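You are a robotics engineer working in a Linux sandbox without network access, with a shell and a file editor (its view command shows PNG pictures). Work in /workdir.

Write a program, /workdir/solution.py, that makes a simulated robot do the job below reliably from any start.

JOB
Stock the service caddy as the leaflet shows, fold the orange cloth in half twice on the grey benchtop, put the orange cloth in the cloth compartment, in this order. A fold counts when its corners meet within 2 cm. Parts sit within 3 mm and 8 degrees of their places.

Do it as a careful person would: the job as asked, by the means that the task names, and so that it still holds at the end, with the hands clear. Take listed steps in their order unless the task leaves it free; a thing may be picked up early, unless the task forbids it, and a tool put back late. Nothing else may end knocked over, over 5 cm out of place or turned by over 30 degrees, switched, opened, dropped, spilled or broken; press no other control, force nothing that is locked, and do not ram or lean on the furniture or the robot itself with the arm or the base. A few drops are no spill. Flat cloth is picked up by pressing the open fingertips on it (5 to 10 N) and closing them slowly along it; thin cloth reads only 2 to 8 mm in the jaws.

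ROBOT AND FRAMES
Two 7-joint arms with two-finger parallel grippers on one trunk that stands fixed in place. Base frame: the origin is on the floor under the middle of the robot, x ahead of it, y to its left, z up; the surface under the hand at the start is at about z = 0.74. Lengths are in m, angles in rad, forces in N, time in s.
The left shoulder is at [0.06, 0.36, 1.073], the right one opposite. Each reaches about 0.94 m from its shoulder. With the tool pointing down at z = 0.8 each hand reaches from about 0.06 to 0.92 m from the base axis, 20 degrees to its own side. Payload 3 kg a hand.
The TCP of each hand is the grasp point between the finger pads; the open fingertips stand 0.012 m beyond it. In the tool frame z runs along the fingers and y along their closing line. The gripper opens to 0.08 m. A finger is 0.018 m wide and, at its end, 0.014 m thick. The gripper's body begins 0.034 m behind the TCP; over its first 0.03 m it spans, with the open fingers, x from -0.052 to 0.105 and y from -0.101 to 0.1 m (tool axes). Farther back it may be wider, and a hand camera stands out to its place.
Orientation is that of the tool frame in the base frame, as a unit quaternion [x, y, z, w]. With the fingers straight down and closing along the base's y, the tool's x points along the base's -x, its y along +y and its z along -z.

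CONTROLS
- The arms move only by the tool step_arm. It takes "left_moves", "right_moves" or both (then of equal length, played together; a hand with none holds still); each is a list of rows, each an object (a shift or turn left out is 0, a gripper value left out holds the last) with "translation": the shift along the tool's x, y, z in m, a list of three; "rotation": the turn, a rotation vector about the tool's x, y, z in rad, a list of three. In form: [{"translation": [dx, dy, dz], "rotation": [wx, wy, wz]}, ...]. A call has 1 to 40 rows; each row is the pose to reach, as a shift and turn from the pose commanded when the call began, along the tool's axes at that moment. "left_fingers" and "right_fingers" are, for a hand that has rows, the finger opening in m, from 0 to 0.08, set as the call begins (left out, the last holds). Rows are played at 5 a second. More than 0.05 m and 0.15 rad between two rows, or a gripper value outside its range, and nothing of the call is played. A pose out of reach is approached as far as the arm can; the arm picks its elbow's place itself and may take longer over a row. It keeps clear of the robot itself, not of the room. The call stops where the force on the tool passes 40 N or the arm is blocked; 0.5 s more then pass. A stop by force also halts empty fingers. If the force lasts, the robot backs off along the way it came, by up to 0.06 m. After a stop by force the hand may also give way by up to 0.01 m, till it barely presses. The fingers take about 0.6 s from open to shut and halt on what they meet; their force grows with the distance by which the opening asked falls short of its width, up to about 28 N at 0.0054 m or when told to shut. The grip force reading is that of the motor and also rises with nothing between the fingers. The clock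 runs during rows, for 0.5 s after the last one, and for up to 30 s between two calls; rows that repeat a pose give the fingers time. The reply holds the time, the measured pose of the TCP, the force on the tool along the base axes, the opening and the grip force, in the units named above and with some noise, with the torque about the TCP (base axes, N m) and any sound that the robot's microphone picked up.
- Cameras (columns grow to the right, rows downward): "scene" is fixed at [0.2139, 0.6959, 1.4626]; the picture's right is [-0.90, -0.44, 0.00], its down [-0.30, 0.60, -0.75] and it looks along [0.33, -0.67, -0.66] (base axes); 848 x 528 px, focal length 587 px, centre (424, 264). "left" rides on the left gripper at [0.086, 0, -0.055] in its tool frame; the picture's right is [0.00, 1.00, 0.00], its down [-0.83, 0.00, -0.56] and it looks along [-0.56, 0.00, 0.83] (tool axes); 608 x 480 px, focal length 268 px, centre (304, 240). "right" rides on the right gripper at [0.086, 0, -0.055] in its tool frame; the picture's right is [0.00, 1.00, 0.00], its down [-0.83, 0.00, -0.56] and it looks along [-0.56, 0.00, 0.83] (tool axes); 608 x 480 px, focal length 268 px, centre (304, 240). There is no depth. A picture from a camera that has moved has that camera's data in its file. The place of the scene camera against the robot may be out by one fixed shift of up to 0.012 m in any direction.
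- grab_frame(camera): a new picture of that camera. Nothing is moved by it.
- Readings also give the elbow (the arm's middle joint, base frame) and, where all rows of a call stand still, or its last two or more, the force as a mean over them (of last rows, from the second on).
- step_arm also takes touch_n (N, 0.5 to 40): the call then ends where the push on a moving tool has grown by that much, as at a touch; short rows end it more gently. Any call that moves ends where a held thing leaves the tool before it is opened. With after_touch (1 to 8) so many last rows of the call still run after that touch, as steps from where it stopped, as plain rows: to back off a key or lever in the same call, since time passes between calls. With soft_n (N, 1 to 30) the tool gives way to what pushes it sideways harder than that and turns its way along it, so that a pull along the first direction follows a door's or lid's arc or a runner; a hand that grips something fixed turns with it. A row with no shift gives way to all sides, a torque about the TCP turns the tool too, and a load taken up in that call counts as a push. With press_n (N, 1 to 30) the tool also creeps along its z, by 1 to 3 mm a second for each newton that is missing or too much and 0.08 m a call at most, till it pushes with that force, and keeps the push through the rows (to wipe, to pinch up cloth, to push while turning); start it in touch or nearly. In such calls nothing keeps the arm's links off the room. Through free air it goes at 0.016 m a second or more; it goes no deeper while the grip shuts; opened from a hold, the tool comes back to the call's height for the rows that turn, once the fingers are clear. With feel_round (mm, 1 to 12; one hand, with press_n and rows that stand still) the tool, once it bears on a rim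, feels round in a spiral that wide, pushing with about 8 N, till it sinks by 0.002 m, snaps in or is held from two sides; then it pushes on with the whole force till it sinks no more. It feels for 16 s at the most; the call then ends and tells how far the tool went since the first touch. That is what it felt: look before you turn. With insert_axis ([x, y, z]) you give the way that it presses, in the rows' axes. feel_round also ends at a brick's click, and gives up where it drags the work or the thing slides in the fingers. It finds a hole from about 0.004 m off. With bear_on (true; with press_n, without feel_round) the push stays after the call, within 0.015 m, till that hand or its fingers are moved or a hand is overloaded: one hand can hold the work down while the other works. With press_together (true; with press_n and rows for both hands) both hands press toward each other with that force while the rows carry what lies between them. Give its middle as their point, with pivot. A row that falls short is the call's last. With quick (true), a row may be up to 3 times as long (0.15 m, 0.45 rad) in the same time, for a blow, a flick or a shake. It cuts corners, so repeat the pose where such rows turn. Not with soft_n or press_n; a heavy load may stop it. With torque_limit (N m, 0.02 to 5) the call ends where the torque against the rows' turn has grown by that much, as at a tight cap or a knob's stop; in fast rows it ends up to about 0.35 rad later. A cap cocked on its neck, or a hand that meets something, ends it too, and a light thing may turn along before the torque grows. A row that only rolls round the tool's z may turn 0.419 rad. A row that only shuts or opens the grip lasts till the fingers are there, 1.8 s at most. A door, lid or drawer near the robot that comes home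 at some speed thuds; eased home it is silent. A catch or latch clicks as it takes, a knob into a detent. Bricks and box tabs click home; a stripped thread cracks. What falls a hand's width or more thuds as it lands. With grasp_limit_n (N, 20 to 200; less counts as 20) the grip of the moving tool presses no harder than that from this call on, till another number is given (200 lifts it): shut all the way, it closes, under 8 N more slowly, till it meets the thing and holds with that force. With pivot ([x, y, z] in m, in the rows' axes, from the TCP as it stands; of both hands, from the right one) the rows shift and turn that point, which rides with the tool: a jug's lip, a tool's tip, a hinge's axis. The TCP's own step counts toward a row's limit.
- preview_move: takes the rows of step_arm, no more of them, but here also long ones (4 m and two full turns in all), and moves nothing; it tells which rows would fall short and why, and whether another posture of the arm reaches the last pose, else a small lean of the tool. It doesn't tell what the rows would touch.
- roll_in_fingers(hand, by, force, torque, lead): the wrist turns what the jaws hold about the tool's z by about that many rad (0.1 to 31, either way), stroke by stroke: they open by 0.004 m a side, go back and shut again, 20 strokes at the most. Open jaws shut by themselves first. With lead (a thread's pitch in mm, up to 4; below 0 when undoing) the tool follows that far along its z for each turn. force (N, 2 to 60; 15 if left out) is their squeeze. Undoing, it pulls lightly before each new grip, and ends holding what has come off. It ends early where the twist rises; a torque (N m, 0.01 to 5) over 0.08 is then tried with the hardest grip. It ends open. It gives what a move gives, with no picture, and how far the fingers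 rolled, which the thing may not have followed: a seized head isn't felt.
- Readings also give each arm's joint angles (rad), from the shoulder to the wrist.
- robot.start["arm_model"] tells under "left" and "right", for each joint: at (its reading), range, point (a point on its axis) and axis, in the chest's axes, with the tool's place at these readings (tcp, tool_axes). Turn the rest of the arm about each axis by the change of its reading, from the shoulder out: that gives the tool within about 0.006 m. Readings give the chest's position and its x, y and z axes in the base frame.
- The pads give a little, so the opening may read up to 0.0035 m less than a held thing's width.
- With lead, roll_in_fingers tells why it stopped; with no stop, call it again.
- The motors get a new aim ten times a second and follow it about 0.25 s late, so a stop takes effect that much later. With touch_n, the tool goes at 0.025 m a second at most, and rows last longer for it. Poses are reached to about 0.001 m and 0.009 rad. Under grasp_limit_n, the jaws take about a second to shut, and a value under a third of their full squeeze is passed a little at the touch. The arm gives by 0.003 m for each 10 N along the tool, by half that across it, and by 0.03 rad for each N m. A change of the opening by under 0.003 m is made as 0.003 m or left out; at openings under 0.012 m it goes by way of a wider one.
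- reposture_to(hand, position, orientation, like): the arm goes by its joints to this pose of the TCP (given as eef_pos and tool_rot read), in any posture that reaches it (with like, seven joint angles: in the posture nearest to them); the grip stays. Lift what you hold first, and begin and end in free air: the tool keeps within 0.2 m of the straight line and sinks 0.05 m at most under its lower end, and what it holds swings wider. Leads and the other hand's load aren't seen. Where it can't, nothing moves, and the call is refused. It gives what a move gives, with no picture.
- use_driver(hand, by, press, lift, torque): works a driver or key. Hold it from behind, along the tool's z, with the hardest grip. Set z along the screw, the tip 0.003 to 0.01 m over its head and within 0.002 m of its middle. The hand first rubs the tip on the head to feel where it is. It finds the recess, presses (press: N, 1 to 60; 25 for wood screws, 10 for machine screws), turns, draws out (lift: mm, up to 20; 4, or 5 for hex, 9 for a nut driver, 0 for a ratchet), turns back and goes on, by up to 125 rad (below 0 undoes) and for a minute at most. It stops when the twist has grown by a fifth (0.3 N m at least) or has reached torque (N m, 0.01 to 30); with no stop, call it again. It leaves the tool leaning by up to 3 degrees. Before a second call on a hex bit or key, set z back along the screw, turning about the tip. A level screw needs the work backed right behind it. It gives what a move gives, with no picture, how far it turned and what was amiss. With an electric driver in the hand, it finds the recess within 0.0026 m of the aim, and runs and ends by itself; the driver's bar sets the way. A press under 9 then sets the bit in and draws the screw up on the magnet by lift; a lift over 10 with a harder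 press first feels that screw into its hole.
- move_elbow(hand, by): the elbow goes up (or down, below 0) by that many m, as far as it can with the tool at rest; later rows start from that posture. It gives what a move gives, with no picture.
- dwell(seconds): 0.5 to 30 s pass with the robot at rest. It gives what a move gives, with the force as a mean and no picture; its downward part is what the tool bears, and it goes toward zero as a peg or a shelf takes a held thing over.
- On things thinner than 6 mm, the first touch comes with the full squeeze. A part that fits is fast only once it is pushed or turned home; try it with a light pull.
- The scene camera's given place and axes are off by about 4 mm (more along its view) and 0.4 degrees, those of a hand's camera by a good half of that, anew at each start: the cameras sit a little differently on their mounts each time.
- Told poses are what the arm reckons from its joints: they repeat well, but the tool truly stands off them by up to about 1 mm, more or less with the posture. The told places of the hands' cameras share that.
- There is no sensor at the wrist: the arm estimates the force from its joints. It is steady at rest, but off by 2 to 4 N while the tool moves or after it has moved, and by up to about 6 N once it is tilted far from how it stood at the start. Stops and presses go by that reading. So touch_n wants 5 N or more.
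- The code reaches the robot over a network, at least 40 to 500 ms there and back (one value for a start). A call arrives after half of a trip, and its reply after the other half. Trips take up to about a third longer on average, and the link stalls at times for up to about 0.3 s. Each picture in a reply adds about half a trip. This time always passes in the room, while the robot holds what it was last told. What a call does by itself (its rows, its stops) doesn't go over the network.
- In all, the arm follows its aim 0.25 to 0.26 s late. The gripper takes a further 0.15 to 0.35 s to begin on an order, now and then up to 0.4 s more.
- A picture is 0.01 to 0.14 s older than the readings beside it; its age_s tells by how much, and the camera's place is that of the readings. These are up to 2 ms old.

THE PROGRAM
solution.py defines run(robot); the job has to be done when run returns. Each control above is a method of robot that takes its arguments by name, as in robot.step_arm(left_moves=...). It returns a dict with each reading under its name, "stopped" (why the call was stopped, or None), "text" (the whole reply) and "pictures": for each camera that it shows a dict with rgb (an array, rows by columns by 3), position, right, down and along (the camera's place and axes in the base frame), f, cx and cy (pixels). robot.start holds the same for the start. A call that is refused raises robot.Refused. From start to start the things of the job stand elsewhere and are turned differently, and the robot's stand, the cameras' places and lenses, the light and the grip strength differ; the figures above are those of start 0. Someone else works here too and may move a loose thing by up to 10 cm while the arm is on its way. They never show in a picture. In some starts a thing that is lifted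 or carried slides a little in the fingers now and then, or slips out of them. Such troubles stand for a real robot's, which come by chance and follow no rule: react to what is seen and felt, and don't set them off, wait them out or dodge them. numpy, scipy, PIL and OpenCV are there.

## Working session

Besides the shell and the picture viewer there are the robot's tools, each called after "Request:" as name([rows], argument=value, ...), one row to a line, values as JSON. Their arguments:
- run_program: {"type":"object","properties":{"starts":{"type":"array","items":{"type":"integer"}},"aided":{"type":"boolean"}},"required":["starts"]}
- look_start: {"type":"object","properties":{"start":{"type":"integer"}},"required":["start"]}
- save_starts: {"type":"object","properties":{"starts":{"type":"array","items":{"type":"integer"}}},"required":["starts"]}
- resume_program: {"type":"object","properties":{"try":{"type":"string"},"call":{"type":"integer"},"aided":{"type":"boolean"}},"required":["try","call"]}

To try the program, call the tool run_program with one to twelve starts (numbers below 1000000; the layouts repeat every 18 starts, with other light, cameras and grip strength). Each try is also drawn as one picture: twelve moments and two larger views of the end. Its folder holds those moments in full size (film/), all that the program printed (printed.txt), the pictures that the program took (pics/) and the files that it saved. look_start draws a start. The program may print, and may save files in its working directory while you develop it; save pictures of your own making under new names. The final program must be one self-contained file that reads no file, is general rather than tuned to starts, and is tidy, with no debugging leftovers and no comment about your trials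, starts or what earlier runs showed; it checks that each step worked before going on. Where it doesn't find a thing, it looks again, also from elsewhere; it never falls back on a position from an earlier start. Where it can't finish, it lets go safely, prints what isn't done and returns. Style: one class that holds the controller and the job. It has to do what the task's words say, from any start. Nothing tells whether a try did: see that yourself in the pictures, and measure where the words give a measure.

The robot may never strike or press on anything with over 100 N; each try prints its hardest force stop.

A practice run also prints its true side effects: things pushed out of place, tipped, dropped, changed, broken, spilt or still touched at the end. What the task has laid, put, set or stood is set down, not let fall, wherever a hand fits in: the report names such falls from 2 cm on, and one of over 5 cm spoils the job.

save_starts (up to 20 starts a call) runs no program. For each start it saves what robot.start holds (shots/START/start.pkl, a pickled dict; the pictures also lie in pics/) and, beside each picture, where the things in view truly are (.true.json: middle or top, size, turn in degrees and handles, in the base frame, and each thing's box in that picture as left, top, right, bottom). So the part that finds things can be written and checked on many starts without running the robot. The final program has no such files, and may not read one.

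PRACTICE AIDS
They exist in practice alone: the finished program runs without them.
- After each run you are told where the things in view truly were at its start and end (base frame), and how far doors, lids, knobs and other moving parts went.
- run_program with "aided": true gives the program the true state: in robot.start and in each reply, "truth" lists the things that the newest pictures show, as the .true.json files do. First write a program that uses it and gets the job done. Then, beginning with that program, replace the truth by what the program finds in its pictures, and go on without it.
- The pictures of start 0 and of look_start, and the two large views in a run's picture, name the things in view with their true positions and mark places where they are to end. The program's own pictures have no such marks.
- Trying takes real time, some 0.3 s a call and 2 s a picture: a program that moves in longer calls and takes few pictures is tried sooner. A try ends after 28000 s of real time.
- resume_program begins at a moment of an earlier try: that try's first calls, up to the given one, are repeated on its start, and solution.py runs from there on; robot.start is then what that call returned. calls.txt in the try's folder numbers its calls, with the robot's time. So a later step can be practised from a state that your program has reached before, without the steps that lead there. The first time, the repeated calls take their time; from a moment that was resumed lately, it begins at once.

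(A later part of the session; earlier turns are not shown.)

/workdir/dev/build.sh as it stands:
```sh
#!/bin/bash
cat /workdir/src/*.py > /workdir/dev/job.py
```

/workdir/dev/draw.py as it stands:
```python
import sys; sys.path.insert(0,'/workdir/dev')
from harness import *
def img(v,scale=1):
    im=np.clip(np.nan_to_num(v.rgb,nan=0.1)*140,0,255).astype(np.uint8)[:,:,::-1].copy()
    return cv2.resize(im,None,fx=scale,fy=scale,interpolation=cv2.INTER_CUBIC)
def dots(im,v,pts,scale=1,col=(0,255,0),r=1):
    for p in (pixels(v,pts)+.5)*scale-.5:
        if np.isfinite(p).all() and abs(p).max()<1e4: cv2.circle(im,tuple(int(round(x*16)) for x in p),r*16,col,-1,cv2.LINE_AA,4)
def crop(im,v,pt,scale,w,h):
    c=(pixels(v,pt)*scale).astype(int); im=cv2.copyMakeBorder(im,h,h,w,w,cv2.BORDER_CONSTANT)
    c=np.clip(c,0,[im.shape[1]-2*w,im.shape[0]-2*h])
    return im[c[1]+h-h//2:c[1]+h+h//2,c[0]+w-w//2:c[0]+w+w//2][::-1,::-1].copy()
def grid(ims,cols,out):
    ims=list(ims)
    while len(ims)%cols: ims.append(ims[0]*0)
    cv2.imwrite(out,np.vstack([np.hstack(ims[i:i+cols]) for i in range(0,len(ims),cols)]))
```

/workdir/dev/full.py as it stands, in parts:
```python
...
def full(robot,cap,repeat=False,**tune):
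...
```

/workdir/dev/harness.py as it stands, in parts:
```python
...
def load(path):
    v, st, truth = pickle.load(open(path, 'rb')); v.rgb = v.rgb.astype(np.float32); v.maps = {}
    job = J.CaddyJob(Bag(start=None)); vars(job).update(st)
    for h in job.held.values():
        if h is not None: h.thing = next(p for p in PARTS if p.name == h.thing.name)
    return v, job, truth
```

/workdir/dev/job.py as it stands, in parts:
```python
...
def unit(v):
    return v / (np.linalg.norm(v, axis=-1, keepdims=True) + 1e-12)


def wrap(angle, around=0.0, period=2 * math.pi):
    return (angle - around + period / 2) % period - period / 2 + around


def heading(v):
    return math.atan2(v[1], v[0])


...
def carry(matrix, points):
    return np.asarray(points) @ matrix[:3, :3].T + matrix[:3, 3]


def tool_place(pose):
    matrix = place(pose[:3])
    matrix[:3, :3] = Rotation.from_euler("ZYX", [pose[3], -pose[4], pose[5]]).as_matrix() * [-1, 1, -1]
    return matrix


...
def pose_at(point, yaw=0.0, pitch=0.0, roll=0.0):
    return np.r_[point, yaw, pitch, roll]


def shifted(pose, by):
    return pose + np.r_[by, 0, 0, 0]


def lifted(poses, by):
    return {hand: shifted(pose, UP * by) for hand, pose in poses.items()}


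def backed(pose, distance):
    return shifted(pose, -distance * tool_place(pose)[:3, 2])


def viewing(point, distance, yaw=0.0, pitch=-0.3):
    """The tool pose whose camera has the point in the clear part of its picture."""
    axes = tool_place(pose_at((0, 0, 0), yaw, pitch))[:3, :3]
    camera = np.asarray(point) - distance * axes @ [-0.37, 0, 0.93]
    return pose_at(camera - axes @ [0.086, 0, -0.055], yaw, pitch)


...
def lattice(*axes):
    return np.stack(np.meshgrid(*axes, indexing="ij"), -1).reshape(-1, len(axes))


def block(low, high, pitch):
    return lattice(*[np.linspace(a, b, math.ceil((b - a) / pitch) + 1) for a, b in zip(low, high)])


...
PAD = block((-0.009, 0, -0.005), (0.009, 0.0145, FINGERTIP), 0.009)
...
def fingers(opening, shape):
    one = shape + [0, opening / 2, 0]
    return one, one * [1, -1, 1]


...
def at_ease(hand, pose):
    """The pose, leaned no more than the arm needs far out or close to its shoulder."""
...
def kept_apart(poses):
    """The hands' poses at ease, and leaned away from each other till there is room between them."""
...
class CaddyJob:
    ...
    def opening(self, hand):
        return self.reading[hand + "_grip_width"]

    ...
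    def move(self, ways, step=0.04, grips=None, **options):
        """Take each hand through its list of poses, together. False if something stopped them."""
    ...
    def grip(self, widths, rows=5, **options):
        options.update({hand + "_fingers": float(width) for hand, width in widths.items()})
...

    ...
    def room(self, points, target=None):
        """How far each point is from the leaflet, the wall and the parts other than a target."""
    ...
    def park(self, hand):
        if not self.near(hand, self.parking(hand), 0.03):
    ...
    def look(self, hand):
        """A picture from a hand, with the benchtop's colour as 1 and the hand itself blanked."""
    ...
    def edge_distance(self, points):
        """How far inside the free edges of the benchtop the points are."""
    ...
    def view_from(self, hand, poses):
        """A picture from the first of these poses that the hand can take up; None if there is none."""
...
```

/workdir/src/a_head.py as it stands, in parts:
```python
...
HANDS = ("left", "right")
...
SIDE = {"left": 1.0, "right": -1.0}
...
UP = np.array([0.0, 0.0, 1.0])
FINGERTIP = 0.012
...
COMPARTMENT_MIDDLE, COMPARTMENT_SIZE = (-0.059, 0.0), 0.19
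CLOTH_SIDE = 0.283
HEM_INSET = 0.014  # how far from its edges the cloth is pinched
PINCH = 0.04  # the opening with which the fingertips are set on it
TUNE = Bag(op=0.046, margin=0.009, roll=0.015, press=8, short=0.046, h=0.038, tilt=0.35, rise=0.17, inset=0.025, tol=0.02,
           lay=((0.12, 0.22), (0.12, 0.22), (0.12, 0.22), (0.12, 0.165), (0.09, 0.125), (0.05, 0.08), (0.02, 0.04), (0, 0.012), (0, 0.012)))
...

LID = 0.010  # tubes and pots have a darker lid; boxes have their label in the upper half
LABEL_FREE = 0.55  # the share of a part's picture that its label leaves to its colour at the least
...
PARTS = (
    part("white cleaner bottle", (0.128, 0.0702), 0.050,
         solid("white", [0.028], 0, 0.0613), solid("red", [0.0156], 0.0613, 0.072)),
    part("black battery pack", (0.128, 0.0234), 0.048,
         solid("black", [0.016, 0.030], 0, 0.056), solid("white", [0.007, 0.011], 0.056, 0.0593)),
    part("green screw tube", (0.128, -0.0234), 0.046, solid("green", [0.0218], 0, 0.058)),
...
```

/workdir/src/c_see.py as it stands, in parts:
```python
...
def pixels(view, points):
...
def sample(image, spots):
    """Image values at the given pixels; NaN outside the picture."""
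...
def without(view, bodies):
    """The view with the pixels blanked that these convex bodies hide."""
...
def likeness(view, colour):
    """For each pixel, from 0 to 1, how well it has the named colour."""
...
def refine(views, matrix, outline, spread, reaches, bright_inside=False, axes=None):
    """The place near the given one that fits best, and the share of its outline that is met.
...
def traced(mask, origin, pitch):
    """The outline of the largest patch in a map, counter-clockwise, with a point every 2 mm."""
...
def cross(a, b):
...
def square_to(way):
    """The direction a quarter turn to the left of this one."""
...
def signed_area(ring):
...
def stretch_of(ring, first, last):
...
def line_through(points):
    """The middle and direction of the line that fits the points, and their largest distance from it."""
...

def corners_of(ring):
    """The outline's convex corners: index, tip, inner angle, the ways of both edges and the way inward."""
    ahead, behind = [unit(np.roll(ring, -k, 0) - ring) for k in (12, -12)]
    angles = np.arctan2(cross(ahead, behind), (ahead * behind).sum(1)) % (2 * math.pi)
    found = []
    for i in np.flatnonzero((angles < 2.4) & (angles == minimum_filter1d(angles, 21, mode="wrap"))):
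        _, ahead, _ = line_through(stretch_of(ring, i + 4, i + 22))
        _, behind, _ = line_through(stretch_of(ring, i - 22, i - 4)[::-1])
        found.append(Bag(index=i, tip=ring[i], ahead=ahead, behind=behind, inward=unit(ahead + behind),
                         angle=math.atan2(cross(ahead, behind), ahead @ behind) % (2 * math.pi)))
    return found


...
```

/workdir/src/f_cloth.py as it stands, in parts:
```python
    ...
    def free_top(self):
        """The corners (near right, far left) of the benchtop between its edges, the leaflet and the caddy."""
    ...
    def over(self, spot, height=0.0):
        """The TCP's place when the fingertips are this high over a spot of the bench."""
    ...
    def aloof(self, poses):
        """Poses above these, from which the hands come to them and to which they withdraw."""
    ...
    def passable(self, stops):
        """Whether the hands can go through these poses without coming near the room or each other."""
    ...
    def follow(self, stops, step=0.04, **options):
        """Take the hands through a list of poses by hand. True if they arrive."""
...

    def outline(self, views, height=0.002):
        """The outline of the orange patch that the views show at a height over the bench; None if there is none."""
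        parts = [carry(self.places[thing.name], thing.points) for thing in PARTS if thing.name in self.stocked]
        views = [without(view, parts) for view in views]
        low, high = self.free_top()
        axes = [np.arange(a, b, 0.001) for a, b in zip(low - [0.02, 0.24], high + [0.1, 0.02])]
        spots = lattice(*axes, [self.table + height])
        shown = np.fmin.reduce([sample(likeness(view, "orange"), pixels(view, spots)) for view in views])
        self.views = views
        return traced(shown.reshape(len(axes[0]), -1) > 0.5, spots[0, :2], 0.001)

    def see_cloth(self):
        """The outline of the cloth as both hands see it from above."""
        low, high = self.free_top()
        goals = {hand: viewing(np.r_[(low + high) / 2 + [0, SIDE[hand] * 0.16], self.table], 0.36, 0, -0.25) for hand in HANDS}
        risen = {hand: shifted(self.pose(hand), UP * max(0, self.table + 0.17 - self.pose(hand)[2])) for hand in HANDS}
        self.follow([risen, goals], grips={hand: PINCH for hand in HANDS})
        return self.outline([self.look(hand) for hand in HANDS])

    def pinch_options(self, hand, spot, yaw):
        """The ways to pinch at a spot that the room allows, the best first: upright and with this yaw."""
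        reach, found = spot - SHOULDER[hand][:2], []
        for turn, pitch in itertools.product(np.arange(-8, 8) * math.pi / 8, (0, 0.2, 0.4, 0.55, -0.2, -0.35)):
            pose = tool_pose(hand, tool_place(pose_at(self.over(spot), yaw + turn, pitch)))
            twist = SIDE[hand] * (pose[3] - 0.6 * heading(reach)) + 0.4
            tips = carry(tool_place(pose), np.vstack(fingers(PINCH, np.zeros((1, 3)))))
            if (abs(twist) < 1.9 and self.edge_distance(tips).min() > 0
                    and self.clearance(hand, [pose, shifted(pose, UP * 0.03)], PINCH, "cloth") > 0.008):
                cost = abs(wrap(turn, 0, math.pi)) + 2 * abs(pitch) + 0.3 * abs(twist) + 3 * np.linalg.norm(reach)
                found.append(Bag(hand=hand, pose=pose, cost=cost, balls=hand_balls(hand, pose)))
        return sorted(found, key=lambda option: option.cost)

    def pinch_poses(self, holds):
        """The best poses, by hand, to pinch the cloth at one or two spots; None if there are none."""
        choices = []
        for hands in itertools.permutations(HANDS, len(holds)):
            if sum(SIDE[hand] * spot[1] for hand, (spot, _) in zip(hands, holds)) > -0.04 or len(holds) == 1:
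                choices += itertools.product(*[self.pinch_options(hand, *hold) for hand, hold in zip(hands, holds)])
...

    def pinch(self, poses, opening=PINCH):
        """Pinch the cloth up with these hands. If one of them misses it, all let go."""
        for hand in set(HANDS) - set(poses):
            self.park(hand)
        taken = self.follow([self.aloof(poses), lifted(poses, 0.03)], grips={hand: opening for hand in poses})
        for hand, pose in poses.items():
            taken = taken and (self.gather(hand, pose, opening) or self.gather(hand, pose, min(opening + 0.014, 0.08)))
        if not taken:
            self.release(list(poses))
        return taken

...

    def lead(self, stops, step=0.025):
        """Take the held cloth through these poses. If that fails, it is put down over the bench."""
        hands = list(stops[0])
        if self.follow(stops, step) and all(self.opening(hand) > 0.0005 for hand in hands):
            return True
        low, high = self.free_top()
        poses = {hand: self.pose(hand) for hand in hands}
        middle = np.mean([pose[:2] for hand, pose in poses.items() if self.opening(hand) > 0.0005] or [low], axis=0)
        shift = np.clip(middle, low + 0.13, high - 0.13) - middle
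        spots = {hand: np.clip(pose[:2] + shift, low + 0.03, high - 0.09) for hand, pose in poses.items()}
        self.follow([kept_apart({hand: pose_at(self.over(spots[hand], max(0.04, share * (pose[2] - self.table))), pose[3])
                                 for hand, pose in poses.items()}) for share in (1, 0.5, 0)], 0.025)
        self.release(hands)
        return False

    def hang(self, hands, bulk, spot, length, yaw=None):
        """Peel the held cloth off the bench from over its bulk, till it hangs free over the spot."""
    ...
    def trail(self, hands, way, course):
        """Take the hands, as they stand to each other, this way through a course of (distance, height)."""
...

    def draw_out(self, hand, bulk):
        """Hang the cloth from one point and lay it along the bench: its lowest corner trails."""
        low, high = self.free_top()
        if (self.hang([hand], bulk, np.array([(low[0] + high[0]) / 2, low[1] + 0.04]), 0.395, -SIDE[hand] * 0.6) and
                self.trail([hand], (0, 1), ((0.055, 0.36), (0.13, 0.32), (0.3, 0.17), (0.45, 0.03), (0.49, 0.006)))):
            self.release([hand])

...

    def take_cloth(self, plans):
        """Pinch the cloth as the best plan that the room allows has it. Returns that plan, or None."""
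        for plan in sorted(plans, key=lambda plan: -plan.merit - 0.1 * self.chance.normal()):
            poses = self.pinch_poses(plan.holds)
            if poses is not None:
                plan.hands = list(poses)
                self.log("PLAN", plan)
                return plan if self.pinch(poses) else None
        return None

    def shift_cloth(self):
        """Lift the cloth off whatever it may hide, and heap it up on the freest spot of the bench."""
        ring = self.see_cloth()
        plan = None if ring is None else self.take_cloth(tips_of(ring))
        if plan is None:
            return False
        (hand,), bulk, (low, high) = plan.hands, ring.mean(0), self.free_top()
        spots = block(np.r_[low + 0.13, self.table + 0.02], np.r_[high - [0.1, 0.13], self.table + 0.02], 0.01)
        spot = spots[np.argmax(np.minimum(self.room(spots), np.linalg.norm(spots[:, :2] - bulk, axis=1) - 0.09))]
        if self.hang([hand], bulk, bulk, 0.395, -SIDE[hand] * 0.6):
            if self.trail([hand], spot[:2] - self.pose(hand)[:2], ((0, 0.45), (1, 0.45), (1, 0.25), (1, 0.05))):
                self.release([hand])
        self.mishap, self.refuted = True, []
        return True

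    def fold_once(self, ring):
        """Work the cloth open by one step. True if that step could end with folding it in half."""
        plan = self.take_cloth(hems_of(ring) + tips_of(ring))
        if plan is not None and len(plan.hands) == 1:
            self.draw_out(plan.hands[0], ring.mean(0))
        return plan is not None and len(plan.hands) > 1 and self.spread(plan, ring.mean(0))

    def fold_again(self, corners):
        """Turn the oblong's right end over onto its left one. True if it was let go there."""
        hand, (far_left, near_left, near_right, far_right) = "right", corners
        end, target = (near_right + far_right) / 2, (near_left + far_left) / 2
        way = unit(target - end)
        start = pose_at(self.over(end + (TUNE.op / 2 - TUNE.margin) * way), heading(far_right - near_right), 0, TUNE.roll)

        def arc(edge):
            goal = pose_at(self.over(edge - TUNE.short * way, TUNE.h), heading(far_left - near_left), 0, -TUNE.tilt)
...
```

```bash
cd /workdir/dev; python - <<'E'
import pickle,glob,numpy as np
from harness import *
for run in ('030_start13','030_start4','030_start3'):
  for p in sorted(glob.glob(f'../runs/{run}/views/*.pkl'))[-40::4]:
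    v,st,T=pickle.load(open(p,'rb')); r=st['reading']
    print(run[4:],p[-8:-4],np.round(r['left_joint angles'],2),np.round(r['left_elbow'],2),np.round(r['right_joint angles'],2))
s=pickle.load(open('../shots/0/start.pkl','rb')); print([j['range'] for j in s['arm_model']['left']['joints']] if 'joints' in s['arm_model']['left'] else s['arm_model']['left'])
E
grep -h "out of reach" ../runs/030_start{4,7,13}/log.txt | cut -c1-70,100-260 | sed 's/hand out of reach, approa//' | head -12
```

```text
start13 0206 [ 0.79 -1.14 -1.06  2.74 -0.95  1.37  0.43] [-0.08  0.6   1.24] [-2.02 -1.23  1.87  1.88  1.32  1.19 -2.22]
start13 0223 [ 0.79 -1.14 -1.06  2.74 -0.95  1.37  0.43] [-0.08  0.6   1.24] [-2.1  -1.21  1.89  1.88  1.29  1.17 -2.29]
start13 0238 [ 2.33 -0.74 -1.8   1.76 -0.59  1.47  0.68] [0.27 0.47 1.29] [-1.75 -1.16  1.54  1.59  1.1   1.83 -0.22]
start13 0268 [ 2.29 -1.01 -1.6   1.72 -0.83  1.63  0.83] [0.3  0.51 1.24] [-1.76 -0.98  1.68  1.6   0.94  1.71 -0.15]
start13 0292 [ 2.29 -1.05 -1.58  1.73 -0.87  1.65  0.85] [0.3  0.51 1.23] [-1.77 -0.92  1.74  1.6   0.89  1.67 -0.13]
start13 0320 [ 2.3  -0.98 -1.62  1.73 -0.81  1.61  0.82] [0.3  0.5  1.24] [-1.77 -0.94  1.72  1.6   0.9   1.68 -0.13]
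start13 0347 [ 2.33 -0.77 -1.78  1.75 -0.62  1.49  0.7 ] [0.28 0.47 1.29] [-1.83 -0.75  1.91  1.62  0.71  1.56 -0.04]
start13 0359 [ 2.33 -1.33 -1.4   1.7  -1.1   1.86  0.97] [0.33 0.53 1.16] [-1.86 -0.7   1.97  1.62  0.66  1.53 -0.  ]
start13 0371 [ 2.32 -1.31 -1.41  1.7  -1.09  1.83  0.96] [0.32 0.53 1.17] [-1.89 -0.65  2.03  1.63  0.61  1.5   0.02]
start13 0383 [ 2.32 -1.33 -1.4   1.7  -1.1   1.85  0.96] [0.33 0.53 1.16] [-1.92 -0.63  2.07  1.62  0.59  1.5   0.04]
start4 0148 [ 0.29 -0.7  -0.64  2.8  -0.48  0.99  0.06] [-0.07  0.45  1.36] [-1.03 -1.08  1.97  2.04  1.26  1.04 -0.9 ]
start4 0163 [ 0.77 -0.09 -0.33  2.26  0.08  1.2   0.39] [0.11 0.35 1.4 ] [-1.27 -1.16  1.31  2.18  1.    1.76 -0.35]
start4 0187 [ 0.78 -0.1  -0.35  2.27  0.07  1.19  0.41] [0.11 0.35 1.4 ] [-1.22 -1.01  1.33  2.2   0.91  1.66 -0.3 ]
start4 0211 [ 0.28 -0.09  0.14  2.26  0.13  1.2   0.36] [0.11 0.33 1.4 ] [-1.23 -1.04  1.33  2.19  0.93  1.68 -0.31]
start4 0235 [ 0.22 -0.09  0.2   2.26  0.13  1.2   0.36] [0.11 0.33 1.4 ] [-1.23 -1.    1.34  2.19  0.91  1.65 -0.29]
start4 0259 [ 0.31 -0.09  0.11  2.27  0.12  1.2   0.36] [0.11 0.34 1.39] [-1.23 -1.02  1.34  2.19  0.92  1.66 -0.3 ]
start4 0283 [ 0.26 -0.09  0.17  2.26  0.13  1.2   0.37] [0.11 0.33 1.4 ] [-1.21 -0.95  1.34  2.21  0.87  1.61 -0.27]
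start4 0307 [ 0.13 -0.08  0.29  2.26  0.14  1.2   0.35] [0.11 0.33 1.39] [-1.21 -0.94  1.34  2.2   0.87  1.61 -0.27]
start4 0331 [ 0.02 -0.1   0.4   2.27  0.16  1.19  0.34] [0.1  0.33 1.39] [-1.19 -0.91  1.35  2.2   0.84  1.59 -0.24]
start4 0355 [-0.04 -0.09  0.46  2.25  0.15  1.21  0.34] [0.11 0.32 1.39] [-1.19 -0.89  1.35  2.21  0.84  1.57 -0.24]
start3 0155 [ 0.45  0.04 -0.07  2.1   0.1   1.23  0.34] [0.15 0.32 1.38] [-0.66  0.07  1.05  2.12  0.04  1.22  0.38]
start3 0174 [ 0.01 -0.6  -0.36  2.81 -0.26  0.92 -0.13] [-0.06  0.39  1.38] [-0.35  0.67  1.05  2.35 -1.    0.7   0.59]
start3 0192 [ 0.01 -0.6  -0.36  2.81 -0.26  0.92 -0.13] [-0.06  0.39  1.38] [-1.4   0.88  1.16  2.22 -1.14  0.89 -1.06]
start3 0211 [0.18 0.04 0.21 2.1  0.09 1.23 0.35] [0.15 0.33 1.38] [-1.04  0.26  1.48  2.12 -0.16  1.23  0.53]
start3 0241 [-1.81 -0.08  2.18  2.1   0.16  1.24  0.3 ] [0.14 0.3  1.38] [-1.42 -0.21  1.74  2.1   0.3   1.27  0.16]
start3 0267 [-1.21  0.16  1.77  2.61 -0.29  0.58 -0.77] [0.15 0.36 1.39] [-0.44 -0.07  1.05  2.62  0.11  0.56 -1.04]
start3 0281 [-0.68 -0.6   0.36  2.81  0.26  0.91 -0.54] [-0.01  0.27  1.38] [ 0.34  0.7   0.5   1.7  -0.58  1.08  1.13]
start3 0304 [-0.56  0.07  0.96  2.11  0.04  1.22  0.39] [0.16 0.34 1.38] [-0.89  0.1   1.28  2.12 -0.    1.22  0.41]
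start3 0331 [-0.87  0.18  1.3   2.1  -0.07  1.23  0.48] [0.17 0.37 1.38] [-1.35 -0.58  1.56  2.08  0.62  1.41 -0.08]
start3 0358 [-0.55  0.07  0.95  2.1   0.04  1.23  0.39] [0.16 0.34 1.39] [-1.35 -0.38  1.63  2.09  0.44  1.32  0.06]
{'at': [0.19251, 0.08221, 0.07854, 1.92196, -0.00663, 1.13778, 0.27262], 'range': [[-2.86234, 2.86234], [-1.72788, 1.72788], [-2.86234, 2.86234], [0.10472, 3.03687], [-2.86234, 2.86234], [-0.57596, 3.12414], [-3.64774, 2.07694]], 'point': [[0.06, 0.36, 0.0], [0.06, 0.36, 0.0], [0.0855, 0.355, 0.3149], [0.1647, 0.333, 0.3082], [0.5337, 0.2299, 0.2219], [0.5337, 0.2299, 0.2219], [0.6184, 0.2061, 0.1149]], 'axis': [[0.0, 0.0, -1.0], [0.1914, 0.9815, 0.0], [-0.0806, 0.0157, -0.9966], [0.2676, 0.9635, -0.0065], [-0.8738, 0.2455, 0.4197], [0.2703, 0.9628, -0.0004], [0.0002, 0.0003, 1.0]], 'slides': [False, False, False, False, False, False, False], 'tcp': [0.6184, 0.2061, 0.0149], 'tool_axes': [[-1.0, 0.0011, 0.0002], [0.0011, 1.0, -0.0003], [-0.0002, -0.0003, -1.0]]}
 194  369.3   . 40r l[0.4466, -0.2268, 1.1354] w0.0024 F[-3.1, 0.6, -1h, approa:row 33 (row 33: the arm would meet the other arm; short by 0.02 m and 0.052 rad)']
 218  435.2   . 40r l[0.45, -0.2261, 1.1344] w0.0038 F[-1.6, -0.2, -1., approa:row 33 (row 33: the arm would meet the other arm; short by 0.016 m and 0.035 rad)']
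 242  506.2   . 40r l[0.4411, -0.2181, 1.1317] w0.0044 F[-1.6, 1.2, 0., approa:row 32 (row 32: the arm would meet the other arm; short by 0.004 m and 0.017 rad)']
 278  616.9   . 37r l[0.4475, -0.2448, 1.1385] w0.0024 F[-1.8, 1.7, 0., approa:row 31 (row 31: the arm would meet the other arm; short by 0.02 m and 0.052 rad)']
 302  683.4   . 40r l[0.4446, -0.2405, 1.1378] w0.0044 F[-0.3, 0.4, -1h, approa:row 34 (row 34: the arm would meet the other arm; short by 0.024 m and 0.052 rad)']
 326  754.5   . 37r l[0.4419, -0.2431, 1.1407] w0.0026 F[-1.5, -0.4, -ch, approa:row 31 (row 31: the arm would meet the other arm; short by 0.021 m and 0.052 rad)']
 350  822.3   . 37r l[0.4458, -0.2522, 1.142] w0.0028 F[-2.3, 0.2, -1., approa:row 31 (row 31: the arm would meet the other arm; short by 0.011 m and 0.017 rad)']
 374  888.3   . 40r l[0.4446, -0.2588, 1.1412] w0.0036 F[-1.5, 0.9, -1h, approa:row 34 (row 34: the arm would meet the other arm; short by 0.007 m and 0.017 rad)']
 319  658.6   . 34r l[0.4395, -0.1149, 1.1092] w0.0031 F[0.2, 0.8, 1.5 approa:row 23 (row 23: joint 1 at its end (1 is at the shoulder); short by 0.014 m and 0.017 rad)']
 320  659.4   . 15r l[0.4409, -0.1146, 1.1156] w0.0031 F[0.8, 1.1, 1.4 approa:row 1 (row 1: joint 1 at its end (1 is at the shoulder); short by 0.006 m and 0.0 rad)']
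 322  662.0   . 9r l[0.4412, -0.1138, 1.138] w0.0402 F[1.2, 2.3, 1.5] pproa:row 2 (row 2: joint 1 at its end (1 is at the shoulder); short by 0.028 m and 0.0 rad)']
 263  580.4   . 40r l[0.5901, -0.0452, 1.1072] w0.0022 F[0.5, -0.3, 1., approa:row 26 (row 26: joint 1 at its end (1 is at the shoulder); short by 0.018 m and 0.035 rad)']
```

```bash
cd /workdir; cp src/f_cloth.py dev/old_f_cloth.txt; cp src/c_see.py dev/old_c_see.txt
python - <<'E'
import re
s=open('src/c_see.py').read()
i=s.index('def corners_of(ring):')
s=s[:i]+'''def meeting(line, other):
    (p, d, _), (q, e, _) = line, other
    return p + d * cross(q - p, e) / cross(d, e)


def tip_hold(ring, index, inset=0.023):
    """Where to pinch a tip of the outline, and the heading across which the fingers close best."""
    inward = square_to(unit(ring[(index + 15) % len(ring)] - ring[index - 15]))
    return ring[index] + inset * inward, heading(inward)


def tips_of(ring):
    """The outline's convex corners, each as its index and its inner angle."""
    ahead, behind = [unit(np.roll(ring, -k, 0) - ring) for k in (12, -12)]
    angles = np.arctan2(cross(ahead, behind), (ahead * behind).sum(1)) % (2 * math.pi)
    return [(i, angles[i]) for i in np.flatnonzero((angles < 2.9) & (angles == minimum_filter1d(angles, 21, mode="wrap")))]


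def corner_of(ring, way):
    """The corner that is foremost this way. If it is square, its tip is where the edges would meet.

    side is the direction of the edge that follows it, lack how far the cloth stays from the tip.
    """
    index = np.argmax(ring @ way)
    after, before = [line_through(stretch_of(ring, index + a, index + b)) for a, b in ((14, 40), (-40, -14))]
    square = cross(before[1], after[1]) > math.cos(0.3) and max(before[2], after[2]) < 0.005
    tip = meeting(before, after) if square else ring[index]
    return Bag(index=index, square=square, tip=tip, side=after[1], lack=np.linalg.norm(ring - tip, axis=1).min())


def far_hem(left_ring, right_ring):
    """The far edge between its corners. It is whole if it is one hem, and neat if no corner is turned up."""
    left, right = corner_of(left_ring, (1, 0.7)), corner_of(right_ring, (1, -0.7))
    width = math.dist(left.tip, right.tip)
    whole = left.square and right.square and abs(width - CLOTH_SIDE) < 0.014
    return Bag(left=left, right=right, width=width, along=unit(right.tip - left.tip), whole=whole,
               neat=whole and max(left.lack, right.lack) < TUNE.lack)


def hem_spots(hem, inset):
    """The spots for the left and the right hand, so far inside a hem."""
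    inward = -inset * square_to(hem.along)
    return [hem.left.tip + inward + TUNE.side * hem.along, hem.right.tip + inward - TUNE.side * hem.along]


def oblong_of(ring, short, long, tolerance):
    """Where the sides of the outline meet, counter-clockwise from the far left; None unless it is such an oblong."""
    box = cv2.boxPoints(cv2.minAreaRect(ring.astype(np.float32)))
    box = box[::1 if signed_area(box) > 0 else -1]
    box = np.roll(box, -np.argmax(box.sum(1)), 0)
    ends = (ring @ unit(unit(box - np.roll(box, 1, 0)) + unit(box - np.roll(box, -1, 0))).T).argmax(0)
    tips, counts = ring[ends], (np.roll(ends, -1) - ends) % len(ring)
    sides = np.linalg.norm(tips - np.roll(tips, -1, 0), axis=1)
    misses = np.r_[sides - [short, long, short, long], np.linalg.norm(tips[:2] - tips[2:], axis=1) - math.hypot(short, long)]
    if np.abs(misses).max() > tolerance or signed_area(ring) < 0.93 * signed_area(tips):
        return None
    lines = [line_through(stretch_of(ring, end + 10, end + count - 10)) for end, count in zip(ends, counts)]
    return np.array([meeting(a, b) for a, b in zip(lines[-1:] + lines, lines)])
'''
open('src/c_see.py','w').write(s)

h=open('src/a_head.py').read()
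i=h.index('TUNE = Bag('); j=h.index('LID = 0.010')
h=h[:i]+'''JUT = 0.023  # how far the folded cloth's left end is to stand over the bench's edge, to be clamped there
CLAMP_GAP = 0.004  # between the bench's edge and the fingertips that clamp it
TUNE = Bag(side=0.03, lack=0.011, tol=0.02, share=0.4)
# The fingertips' courses as (distance, height) or (distance, height, roll).
DRAW_OUT = ((0.055, 0.36), (0.13, 0.32), (0.3, 0.17), (0.43, 0.03), (0.46, 0.006))  # from where a tip hangs
HALF_LAY = ((0.09, 0.245), (0.16, 0.2), (0.235, 0.15))  # from where a hem hangs
FOLD_BACK = ((0.16, 0.12), (0.13, 0.11), (0.09, 0.095), (0.05, 0.065), (0.025, 0.035), (0.012, 0.016),
             (0.007, 0.005), (0.007, 0.005))  # before the hem that trails
TURN_OVER = ((0.11, 0.105, 0), (0.06, 0.065, 0.1), (0.03, 0.04, 0.2), (0.012, 0.022, 0.3),
             (0.012, 0.022, 0.3))  # before the place of the clamped end
PEEL = ((0, 0.015), (0.02, 0.05), (0.06, 0.1), (0.09, 0.135), (0.1, 0.16), (0.1, 0.16))  # from the square's fold
STOW = ((0.24, 0.1, 0.1), (0.15, 0.07, 0.2), (0.03, 0.055, 0.3), (-0.03, 0.04, 0.3), (-0.052, 0.02, 0.3),
        (-0.05, 0.014, 0.22))  # before the middle of the compartment

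'''+h[j:]
open('src/a_head.py','w').write(h)

f=open('src/f_cloth.py').read()
head=f[:f.index('    def outline(self')]
mid=f[f.index('    def pinch_options'):f.index('    def pinch(self')]
lead=f[f.index('    def lead(self'):f.index('    def draw_out(self')]
f=head+'''    def outline(self, views, height=0.002):
        """The outline of the orange patch that the views show at a height over the bench; None if there is none."""
        parts = [carry(self.places[thing.name], thing.points) for thing in PARTS if thing.name in self.stocked]
        views = [without(view, parts) for view in views]
        low, high = self.free_top()
        axes = [np.arange(a, b, 0.001) for a, b in zip(low - [0.02, 0.24], high + [0.1, 0.06])]
        spots = lattice(*axes, [self.table + height])
        shown = np.fmin.reduce([sample(likeness(view, "orange"), pixels(view, spots)) for view in views])
        self.views = views
        return traced(shown.reshape(len(axes[0]), -1) > 0.5, spots[0, :2], 0.001)

    def unwind(self, hand):
        """Bring an arm whose shoulder has wound up back to the posture it began in."""
        joints, first = [np.array(reading[hand + "_joint angles"]) for reading in (self.reading, self.robot.start)]
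        if (np.abs(joints - first)[:3] > (0.9, 0.5, 0.9)).any():
            try:
                self.reading = self.robot.reposture_to(hand=hand, position=self.reading[hand + "_eef_pos"],
                                                       orientation=self.reading[hand + "_tool_rot"], like=first.tolist())
            except self.robot.Refused:
                self.reading = self.robot.move_elbow(hand=hand, by=0.2)
            self.log("unwound", hand, joints, self.reading[hand + "_joint angles"], self.pose(hand), self.reading["stopped"])

    def overview(self):
        """Pictures of the free benchtop from both hands."""
        low, high = self.free_top()
        goals = {hand: viewing(np.r_[(low + high) / 2 + [0, SIDE[hand] * 0.16], self.table], 0.36, 0, -0.25) for hand in HANDS}
        risen = {hand: shifted(self.pose(hand), UP * max(0, self.table + 0.17 - self.pose(hand)[2])) for hand in HANDS}
        self.follow([risen, goals], grips={hand: PINCH for hand in HANDS})
        for hand in HANDS:
            if self.pose(hand)[2] > self.table + 0.2:
                self.unwind(hand)
        return [self.look(hand) for hand in HANDS]

    def see_cloth(self):
        return self.outline(self.overview())

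'''+mid+'''    def pinch(self, poses):
        """Pinch the cloth up with these hands. If one of them misses it, all let go."""
        for hand in set(HANDS) - set(poses):
            self.park(hand)
        taken = self.follow([self.aloof(poses), lifted(poses, 0.03)], grips={hand: PINCH for hand in poses})
        for hand, pose in poses.items():
            taken = taken and (self.gather(hand, pose, PINCH) or self.gather(hand, pose, PINCH + 0.014))
        if not taken:
            self.release(list(poses))
        return taken

    def touch_cloth(self, hand, pose, opening):
        """Set the open fingertips on the cloth with a light push."""
        if abs(self.opening(hand) - opening) > 0.005:
            self.move({hand: [shifted(pose, UP * 0.03)]}, 0.015)
            self.grip({hand: opening}, 4)
        self.move({hand: [shifted(pose, UP * 0.003)]}, 0.005, touch_n=10)
        self.grip({hand: opening}, 3, press_n=CLOTH_PRESS)

    def holds_cloth(self, hand):
        return 0.001 < self.opening(hand) < 0.015

    def gather(self, hand, pose, opening):
        """Press the open fingertips on the cloth and close them along it. True if they hold it."""
        self.touch_cloth(hand, pose, opening)
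        self.grip({hand: 0}, 2, press_n=CLOTH_PRESS)
        if self.reading["stopped"]:
            self.grip({hand: 0})
        return self.holds_cloth(hand)

    def release(self, hands, opening=PINCH):
        """Open the fingers, high enough for their tips to clear the bench, and withdraw them."""
        poses = {hand: self.pose(hand) for hand in hands}
        sunk = {hand: self.table + 0.002 - carry(tool_place(pose), np.vstack(fingers(opening, PAD)))[:, 2].min()
                for hand, pose in poses.items()}
        self.move({hand: [shifted(pose, UP * max(0, sunk[hand]))] * 4 for hand, pose in poses.items()},
                  grips={hand: opening for hand in hands})
        self.follow([lifted(poses, 0.025), lifted(poses, 0.05), self.aloof(poses)])

'''+lead+'''    def take_cloth(self, plans):
        """Pinch the cloth as the first of these plans that the room allows has it. Returns that plan, or None."""
        for plan in plans:
            poses = self.pinch_poses(plan.holds)
            if poses is not None:
                plan.hands = list(poses)
                self.log("PLAN", plan)
                return plan if self.pinch(poses) else None
        return None

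    def tip_plans(self, ring, way=(0, 0), inset=0.023):
        """Single spots to pinch: first the tips that are sharp, stick out and lie this way."""
        def merit(tip):
            out = ring[tip[0]] - ring.mean(0)
            return 3 * np.linalg.norm(out) + 5 * out @ way - 0.5 * max(0.0, tip[1] - 1.6) + 0.1 * self.chance.normal()

        indices = [index for index, _ in sorted(tips_of(ring), key=merit, reverse=True)] + list(range(0, len(ring), 30))
        return [Bag(kind="tip", holds=[tip_hold(ring, index, inset)]) for index in indices]

    def shift_cloth(self):
        """Lift the cloth off whatever it may hide, and heap it up on the freest spot of the bench."""
        ring = self.see_cloth()
        plan = None if ring is None else self.take_cloth(self.tip_plans(ring))
        if plan is None:
            return False
        (hand,), bulk, (low, high) = plan.hands, ring.mean(0), self.free_top()
        spots = block(np.r_[low + 0.13, self.table + 0.02], np.r_[high - [0.1, 0.13], self.table + 0.02], 0.01)
        spot = spots[np.argmax(np.minimum(self.room(spots), np.linalg.norm(spots[:, :2] - bulk, axis=1) - 0.09))]
        if self.hang([hand], bulk, bulk, 0.395, -SIDE[hand] * 0.6):
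            if self.trail([hand], spot[:2] - self.pose(hand)[:2], ((0, 0.45), (1, 0.45), (1, 0.25), (1, 0.05))):
                self.release([hand])
        self.mishap, self.refuted = True, []
        return True

    # ------------------------------------------------------------ opening the cloth

    def opening_plans(self, ring, done):
        """The ways to open the cloth further after the steps done, the best first.

        Hung from a tip, the cloth trails a corner; hung from that, the opposite one. Hung from
        this diagonal it becomes a triangle, whose leg is a hem; hung from a hem it opens.
        """
        last, plans = done[-1], []
        if last == "mishap":
            return self.tip_plans(ring, self.chance.normal(size=2))
        if last in ("second fold", "stowing"):
            return self.tip_plans(ring, (1, -1), 0.045)
        hem, openness = far_hem(ring, ring), signed_area(ring) / CLOTH_SIDE**2
        steps = [step for step in done if step != "smoothing"]
        stale = all(step == "hem" for step in steps[-(7 if hem.neat else 4):])
        least = 0.42 if last in ("leg", "hem", "smoothing", "first fold") else 0.6
        if 0.18 < hem.width < 0.31 and hem.along[1] < -0.75 and openness > least and not stale:
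            single = openness > 0.55 and last != "first fold"
            if hem.whole:
                spots = hem_spots(hem, HEM_INSET if single else 0.034)
                spots[0] = spots[0] + hem.along * max(0, 0.014 - self.edge_distance(np.r_[spots[0], 0]))
                holds = [(spot, heading(hem.along)) for spot in spots]
            else:
                holds = [tip_hold(ring, corner.index, 0.023 if single else 0.035) for corner in (hem.left, hem.right)]
            plans.append(Bag(kind="hem", holds=holds, hem=hem, whole=hem.whole and single, neat=hem.neat and single))
        gaps = cdist(ring, ring)
        ends = np.unravel_index(gaps.argmax(), gaps.shape)
        way = unit(ring[ends[1]] - ring[ends[0]])
        heights = np.abs(cross(ring - ring[ends[0]], way))
        if last == "diagonal" and heights.max() > 0.11:
            apex = heights.argmax()
            plans += [Bag(kind="leg", holds=[tip_hold(ring, apex, 0.042), tip_hold(ring, end)])
                      for end in sorted(ends, key=lambda end: -gaps[apex, end]) if gaps[apex, end] < 0.305]
        elif gaps.max() > 0.355 and abs(way[1]) > 0.57:
            plans.append(Bag(kind="diagonal", holds=[tip_hold(ring, end) for end in ends]))
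        return plans + self.tip_plans(ring, (0, SIDE.get(last, 0)))

    def smooth_corners(self, plan):
        """Stroke both corners of a hem outward, in case they are turned up."""
        poses, hem = self.pinch_poses(plan.holds), plan.hem
        if poses is not None:
            tips = {"left": hem.left.tip, "right": hem.right.tip}
            inward = {hand: unit(SIDE[hand] * hem.along - square_to(hem.along)) for hand in HANDS}
            stops = [{hand: np.r_[self.over(tips[hand] + distance * inward[hand], height), poses[hand][3:]] for hand in HANDS}
                     for distance, height in ((0.04, 0.04), (0.04, 0.008), (0.03, 0.006), (0, 0.006), (0, 0.04))]
            if self.passable([self.aloof(poses)] + stops) and self.follow([self.aloof(poses), stops[0]], grips={hand: 0 for hand in HANDS}):
                self.follow(stops[1:], 0.012)
                self.follow([self.aloof(poses)])

    def draw_out(self, hand, bulk):
        """Hang the cloth from one tip on this hand's side and lay it across the bench: its lowest corner trails."""
        low, high = self.free_top()
        spot = np.array([max(0.42, low[0] + 0.15), high[1] - 0.04 if hand == "left" else low[1] + 0.05])
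        return self.hang([hand], bulk, spot, 0.395, -SIDE[hand] * 0.6) and self.trail([hand], (0, -SIDE[hand]), DRAW_OUT)

    def lay_triangle(self, bulk):
        """Hang the cloth from both ends of its diagonal and lay it down toward the robot."""
        low, high = self.free_top()
        end = max(low[0] + 0.05, 0.32)
        spot = np.array([min(high[0] - 0.04, end + 0.25), (low[1] + high[1]) / 2])
        course = np.array([(0.35, 0.19), (0.65, 0.12), (0.9, 0.04), (1, 0.006)]) * (spot[0] - end, 1)
        return self.hang(HANDS, bulk, spot, 0.225) and self.trail(HANDS, (-1, 0), course)

    def lay_square(self, bulk):
        """Hang the cloth from two spots of a hem and lay it down toward the robot."""
        low, high = self.free_top()
        spot = np.array([min(high[0] - 0.04, low[0] + 0.37), np.clip(0, low[1] + 0.25, high[1] - 0.2)])
        if not (self.hang(HANDS, bulk, spot, 0.3) and self.trail(HANDS, (-1, 0), np.add(HALF_LAY, (0, 0.005)))):
            return False
        rest = np.clip(self.pose("left")[0] - max(low[0] + 0.025, 0.28), 0, 0.11)
        return self.trail(HANDS, (-1, 0), ((0.55 * rest, 0.08), (0.9 * rest, 0.03), (rest, 0.006)))

    def open_cloth(self, ring, done):
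        """Work the cloth open by one step, and fold it if it hangs square. Returns the name of that step."""
        plans, bulk = self.opening_plans(ring, done), ring.mean(0)
        if plans[0].kind == "hem" and plans[0].whole and done[-1] != "smoothing":
            self.smooth_corners(plans[0])
            return "smoothing"
        plan = self.take_cloth(plans)
        if plan is None:
            return "mishap"
        if plan.kind == "hem" and plan.neat:
            return self.fold_once(bulk)
        if plan.kind == "tip":
            step, laid = plan.hands[0], self.draw_out(plan.hands[0], bulk)
        else:
            step, laid = plan.kind, self.lay_triangle(bulk) if plan.kind == "diagonal" else self.lay_square(bulk)
        if laid:
            self.release(plan.hands)
        return step if laid else "mishap"

    # ------------------------------------------------------------ folding and stowing the cloth

    def fold_once(self, bulk):
        """Lay half of the held cloth down by the bench's left edge, and carry the held hem back onto the other.

        If that hem does not come to lie neatly, the cloth is laid out instead. Returns the name of the step.
        """
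        low, high = self.free_top()
        spot = np.array([min(high[0] - 0.04, max(0.58, low[0] + 0.27)), high[1] + JUT - CLOTH_SIDE / 2])
        for _ in range(3):
            if not (self.hang(HANDS, bulk, spot, 0.28) and self.trail(HANDS, (-1, 0), HALF_LAY)):
                return "mishap"
            rings = [self.outline([self.look(hand)]) for hand in HANDS]
            hem = None if any(ring is None for ring in rings) else far_hem(*rings)
            bulk = spot - [0.12, 0]
            self.log("trailing", hem)
            if hem is None or not hem.whole:
                break
            jut = -self.edge_distance(np.r_[hem.left.tip - 0.056 * square_to(hem.along), 0])
            self.log("#jut %.0f" % (1e3 * jut))
            if hem.neat and abs(jut - JUT) < 0.009:
                return self.fold_back(hem)
            if abs(jut - JUT) < 0.009:
                break
            spot[1] += np.clip(JUT - jut, -0.02, 0.02)
        if not self.lay_square(bulk):
            return "mishap"
        self.release(HANDS)
        return "hem"

    def fold_back(self, hem):
        turn = wrap(heading(hem.along) + math.pi / 2)
        stops = [kept_apart({hand: pose_at(self.over(spot, height), self.pose(hand)[3] + turn)
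                             for hand, spot in zip(HANDS, hem_spots(hem, distance))}) for distance, height in FOLD_BACK]
        if not self.lead(stops, 0.02):
            return "mishap"
        self.release(HANDS)
        return "first fold"

    def fold_again(self, corners):
        """Clamp the oblong's left end beside the bench and turn it over onto the right end. True if it was let go there."""
        hand, (far_left, near_left, near_right, far_right) = "left", corners
        end, target = far_left + TUNE.share * (near_left - far_left), far_right + TUNE.share * (near_right - far_right)
        way, yaw, last_yaw = unit(target - end), heading(far_left - near_left), heading(far_right - near_right)
        leaf = -self.edge_distance(np.r_[end, 0]) - CLAMP_GAP
        self.log("#leaf %.0f" % (1e3 * leaf))
        if not 0.007 < leaf < 0.034:
            return False
        span = math.dist(end, target) - 2 * leaf

        def stop(distance, height, roll):
            tips = np.r_[target - (leaf + distance) * way, self.table + height]
            return {hand: backed(pose_at(tips, last_yaw + (yaw - last_yaw) * distance / span, 0, roll), FINGERTIP)}

        self.park("right")
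        above, beside = stop(span + 0.1, 0.22, -0.8), stop(span + 0.04, 0.002, -math.pi / 2)
        approach = [above, stop(span + 0.06, 0.032, -math.pi / 2), beside]
        clamped = (self.follow(approach, grips={hand: 0.06})
                   and self.follow([stop(span, 0.002, -math.pi / 2)] * 2, 0.01, touch_n=12))
        if clamped:
            self.grip({hand: 0})
        if not (clamped and self.holds_cloth(hand)):
            self.grip({hand: 0.06})
            self.follow(approach[::-1])
            return False
        arc = [(span * (1 + math.cos(turn)) / 2, 0.45 * span * math.sin(turn), turn - math.pi / 2)
               for turn in np.linspace(0, 1.3, 8)[1:]]
        if not self.lead([stop(*point) for point in arc + list(TURN_OVER)], 0.02):
            return False
        self.grip({hand: 0.05}, 4)
        pose = self.pose(hand)
        self.move({hand: [backed(pose, 0.03), shifted(backed(pose, 0.05), UP * 0.08)]}, 0.02)
        return True

    def stow(self, corners):
        """Take the square by its fold and trail it into the compartment. True if it was let go there."""
        hand, (far, near), way = "right", corners[:2], square_to(unit(corners[1] - corners[0]))
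        inner, yaw = far + 0.45 * (near - far) + 0.03 * way, heading(far - near)
        pose = pose_at(self.over(inner - PINCH / 2 * way), yaw)
        self.park("left")
        if not self.follow([self.aloof({hand: pose}), lifted({hand: pose}, 0.03)], grips={hand: PINCH}):
            return False
        # Only the outer finger travels, so that it sweeps up all layers and the inner one shears none.
        self.touch_cloth(hand, pose, PINCH)
        for width in (0.033, 0.026, 0.019, 0):
            pose = pose_at(np.r_[inner - max(width, 0.008) / 2 * way, self.pose(hand)[2]], yaw)
            self.move({hand: [pose] * 2}, grips={hand: width}, press_n=CLOTH_PRESS)
        if self.reading["stopped"]:
            self.grip({hand: 0})
        if not self.holds_cloth(hand):
            self.release([hand])
            return False
        poses = [pose_at(self.over(pose[:2] + distance * way, height), yaw) for distance, height in PEEL]
        poses += [pose_at(self.over(carry(self.caddy, np.r_[np.add(COMPARTMENT_MIDDLE, (0.007, distance)), 0]), height),
                          heading(self.caddy[:2, 0]), 0, roll) for distance, height, roll in STOW]
        if not self.lead([{hand: at_ease(hand, pose)} for pose in poses], 0.02):
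            return False
        self.release([hand], 0.03)
        return True

    def stowed(self):
        """Whether a look from above shows the cloth as a square inside its compartment."""
        middle = carry(self.caddy, np.r_[COMPARTMENT_MIDDLE, 0])
        view = self.view_from("right", [at_ease("right", viewing(middle, distance, 0, -0.45)) for distance in (0.26, 0.3, 0.35)])
        ring = None if view is None else self.outline([view], 0.01)
        if ring is None or oblong_of(ring, CLOTH_SIDE / 2, CLOTH_SIDE / 2, 0.025) is None:
            return False
        local = carry(np.linalg.inv(self.caddy), np.c_[ring, np.full(len(ring), self.table)])
        return np.abs(local[:, :2] - COMPARTMENT_MIDDLE).max() < COMPARTMENT_SIZE / 2 + 0.002

    def pack_cloth(self):
        """Fold the cloth twice and stow it. Where a step has not come out right, the folding begins anew."""
        bench, share = refine(self.overview(), self.bench, bench_outline, (0.003, 0.003, 0, 0, 0, 0.005), (4, 2, 1.5), True)
        self.log("#bench %.2f" % share, self.bench[:2, 3], bench[:2, 3], heading(bench[:2, 0]))
        if share > 0.5:
            self.bench = bench
        done = ["stocking"]
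        for _ in range(70):
            ring = self.see_cloth()
            if ring is None:
                continue
            oblong, square = [oblong_of(ring, CLOTH_SIDE / 2, long, TUNE.tol) for long in (CLOTH_SIDE, CLOTH_SIDE / 2)]
            if done[-1] == "first fold" and oblong is not None:
                done.append("second fold" if self.fold_again(oblong) else "hem")
            elif done[-1] == "second fold" and square is not None:
                done.append("stowing")
                if self.stow(square) and self.stowed():
                    return
            else:
                done.append(self.open_cloth(ring, done))
        raise RuntimeError("the cloth could not be folded and stowed")
'''
open('src/f_cloth.py','w').write(f)
h=open('src/a_head.py').read()
h=h.replace("JUT = 0.023","CLOTH_PRESS = 6.5\nJUT = 0.023")
open('src/a_head.py','w').write(h)
E
sh dev/build.sh; cd dev; python - <<'E'
import pickle,glob,json,numpy as np
from cl import *
for s in range(18):
    T={t['name']:t for t in json.load(open(glob.glob(f'../shots/{s}/pics/*scene*.true.json')[0]))} if isinstance(json.load(open(glob.glob(f'../shots/{s}/pics/*scene*.true.json')[0])),list) else None
    if s==0: print(T and list(T))
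    c=[t for n,t in T.items() if 'caddy' in n]
    print(s,c[0].get('centre'),end='; ')
print()
# colour beyond the left edge
for run in sorted(glob.glob('../runs/030_*')):
    ps=sorted(glob.glob(run+'/views/*.pkl'))[-4:]
    for p in ps:
        v,job,T=load(p)
        if v.hand=='left':
            low,high=job.free_top(); sp=lattice(np.arange(low[0],high[0],.002),np.arange(high[1]+.003,high[1]+.06,.002),[job.table])
            l=sample(likeness(v,'orange'),pixels(v,sp)); rgb=sample(v.rgb,pixels(v,sp)); hsv=cv2.cvtColor(np.nan_to_num(rgb)[None],cv2.COLOR_RGB2HSV)[0]
            print(run[-7:],low.round(3),high.round(3),'%.2f'%np.nanmean(l>.3),np.percentile(hsv,[10,50,90],axis=0).round(2).tolist()); break
E
```

```text
NoneTraceback (most recent call last):
  File "<stdin>", line 6, in <module>
AttributeError: 'NoneType' object has no attribute 'items'
```

```bash
cd /workdir/dev; python - <<'E'
import pickle,glob,json,numpy as np
from cl import *
for run in sorted(glob.glob('../runs/030_*')):
    ps=sorted(glob.glob(run+'/views/*.pkl'))[-4:]
    for p in ps:
        v,job,T=load(p)
        if v.hand=='left':
            low,high=job.free_top(); sp=lattice(np.arange(low[0],high[0],.002),np.arange(high[1]+.003,high[1]+.06,.002),[job.table])
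            l=sample(likeness(v,'orange'),pixels(v,sp)); rgb=sample(v.rgb,pixels(v,sp)); hsv=cv2.cvtColor(np.nan_to_num(rgb)[None],cv2.COLOR_RGB2HSV)[0]
            print(run[-7:],low.round(3),high.round(3),'%.2f'%np.nanmean(l>.3),np.percentile(hsv,[10,90],axis=0).astype(float).round(2).tolist()); break
print(list(T)); print({k:T[k] for k in T if 'bench' in k or 'caddy' in k})
E
```

```text
_start0 [ 0.35  -0.254] [0.701 0.339] 0.04 [[19.4, 0.09, 0.44], [35.49, 0.34, 0.97]]
_start1 [ 0.401 -0.253] [0.784 0.345] 0.01 [[19.47, 0.08, 0.39], [33.43, 0.33, 0.89]]
start10 [ 0.254 -0.351] [0.642 0.245] 0.02 [[18.63, 0.07, 0.37], [43.44, 0.3, 0.74]]
start13 [ 0.4   -0.253] [0.788 0.339] 0.07 [[19.87, 0.09, 0.39], [34.14, 0.34, 0.87]]
start17 [ 0.4   -0.252] [0.788 0.345] 0.00 [[19.64, 0.09, 0.4], [35.85, 0.32, 0.86]]
_start2 [ 0.251 -0.303] [0.557 0.291] 0.02 [[22.09, 0.07, 0.4], [41.82, 0.19, 0.77]]
_start3 [ 0.3   -0.303] [0.687 0.293] 0.04 [[19.25, 0.09, 0.35], [34.26, 0.34, 0.81]]
_start4 [ 0.252 -0.304] [0.637 0.293] 0.02 [[19.37, 0.09, 0.37], [34.22, 0.34, 0.81]]
_start6 [ 0.35  -0.302] [0.735 0.292] 0.01 [[19.09, 0.08, 0.37], [34.54, 0.32, 0.82]]
_start7 [ 0.302 -0.252] [0.648 0.346] 0.05 [[20.51, 0.09, 0.38], [35.42, 0.34, 0.84]]
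_start8 [ 0.295 -0.303] [0.622 0.295] 0.03 [[21.33, 0.08, 0.4], [34.74, 0.31, 0.85]]
['white cleaner bottle', 'black battery pack', 'green screw tube', 'brown oil bottle', 'yellow grease pot', 'purple fuse box', 'blue servo tester', 'red horn box', 'orange cloth', 'grey benchtop', 'cloth compartment', 'service caddy', 'service caddy leaflet', 'teal t-shirt', 'white basket']
{'grey benchtop': {'name': 'grey benchtop', 'top': [0.593, -0.125, 0.74], 'size': [0.82, 0.565], 'yaw': -90.0}, 'service caddy': {'name': 'service caddy', 'centre': [0.506, -0.403, 0.752], 'size': [0.2, 0.316, 0.024], 'yaw': -90.0, 'tilt': 0, 'foot_top_z': [0.74, 0.764]}, 'service caddy leaflet': {'name': 'service caddy leaflet', 'centre': [0.722, -0.073, 0.873], 'size': [0.42, 0.193, 0.265], 'yaw': -91.0, 'tilt': 0, 'foot_top_z': [0.74, 1.005]}}
```

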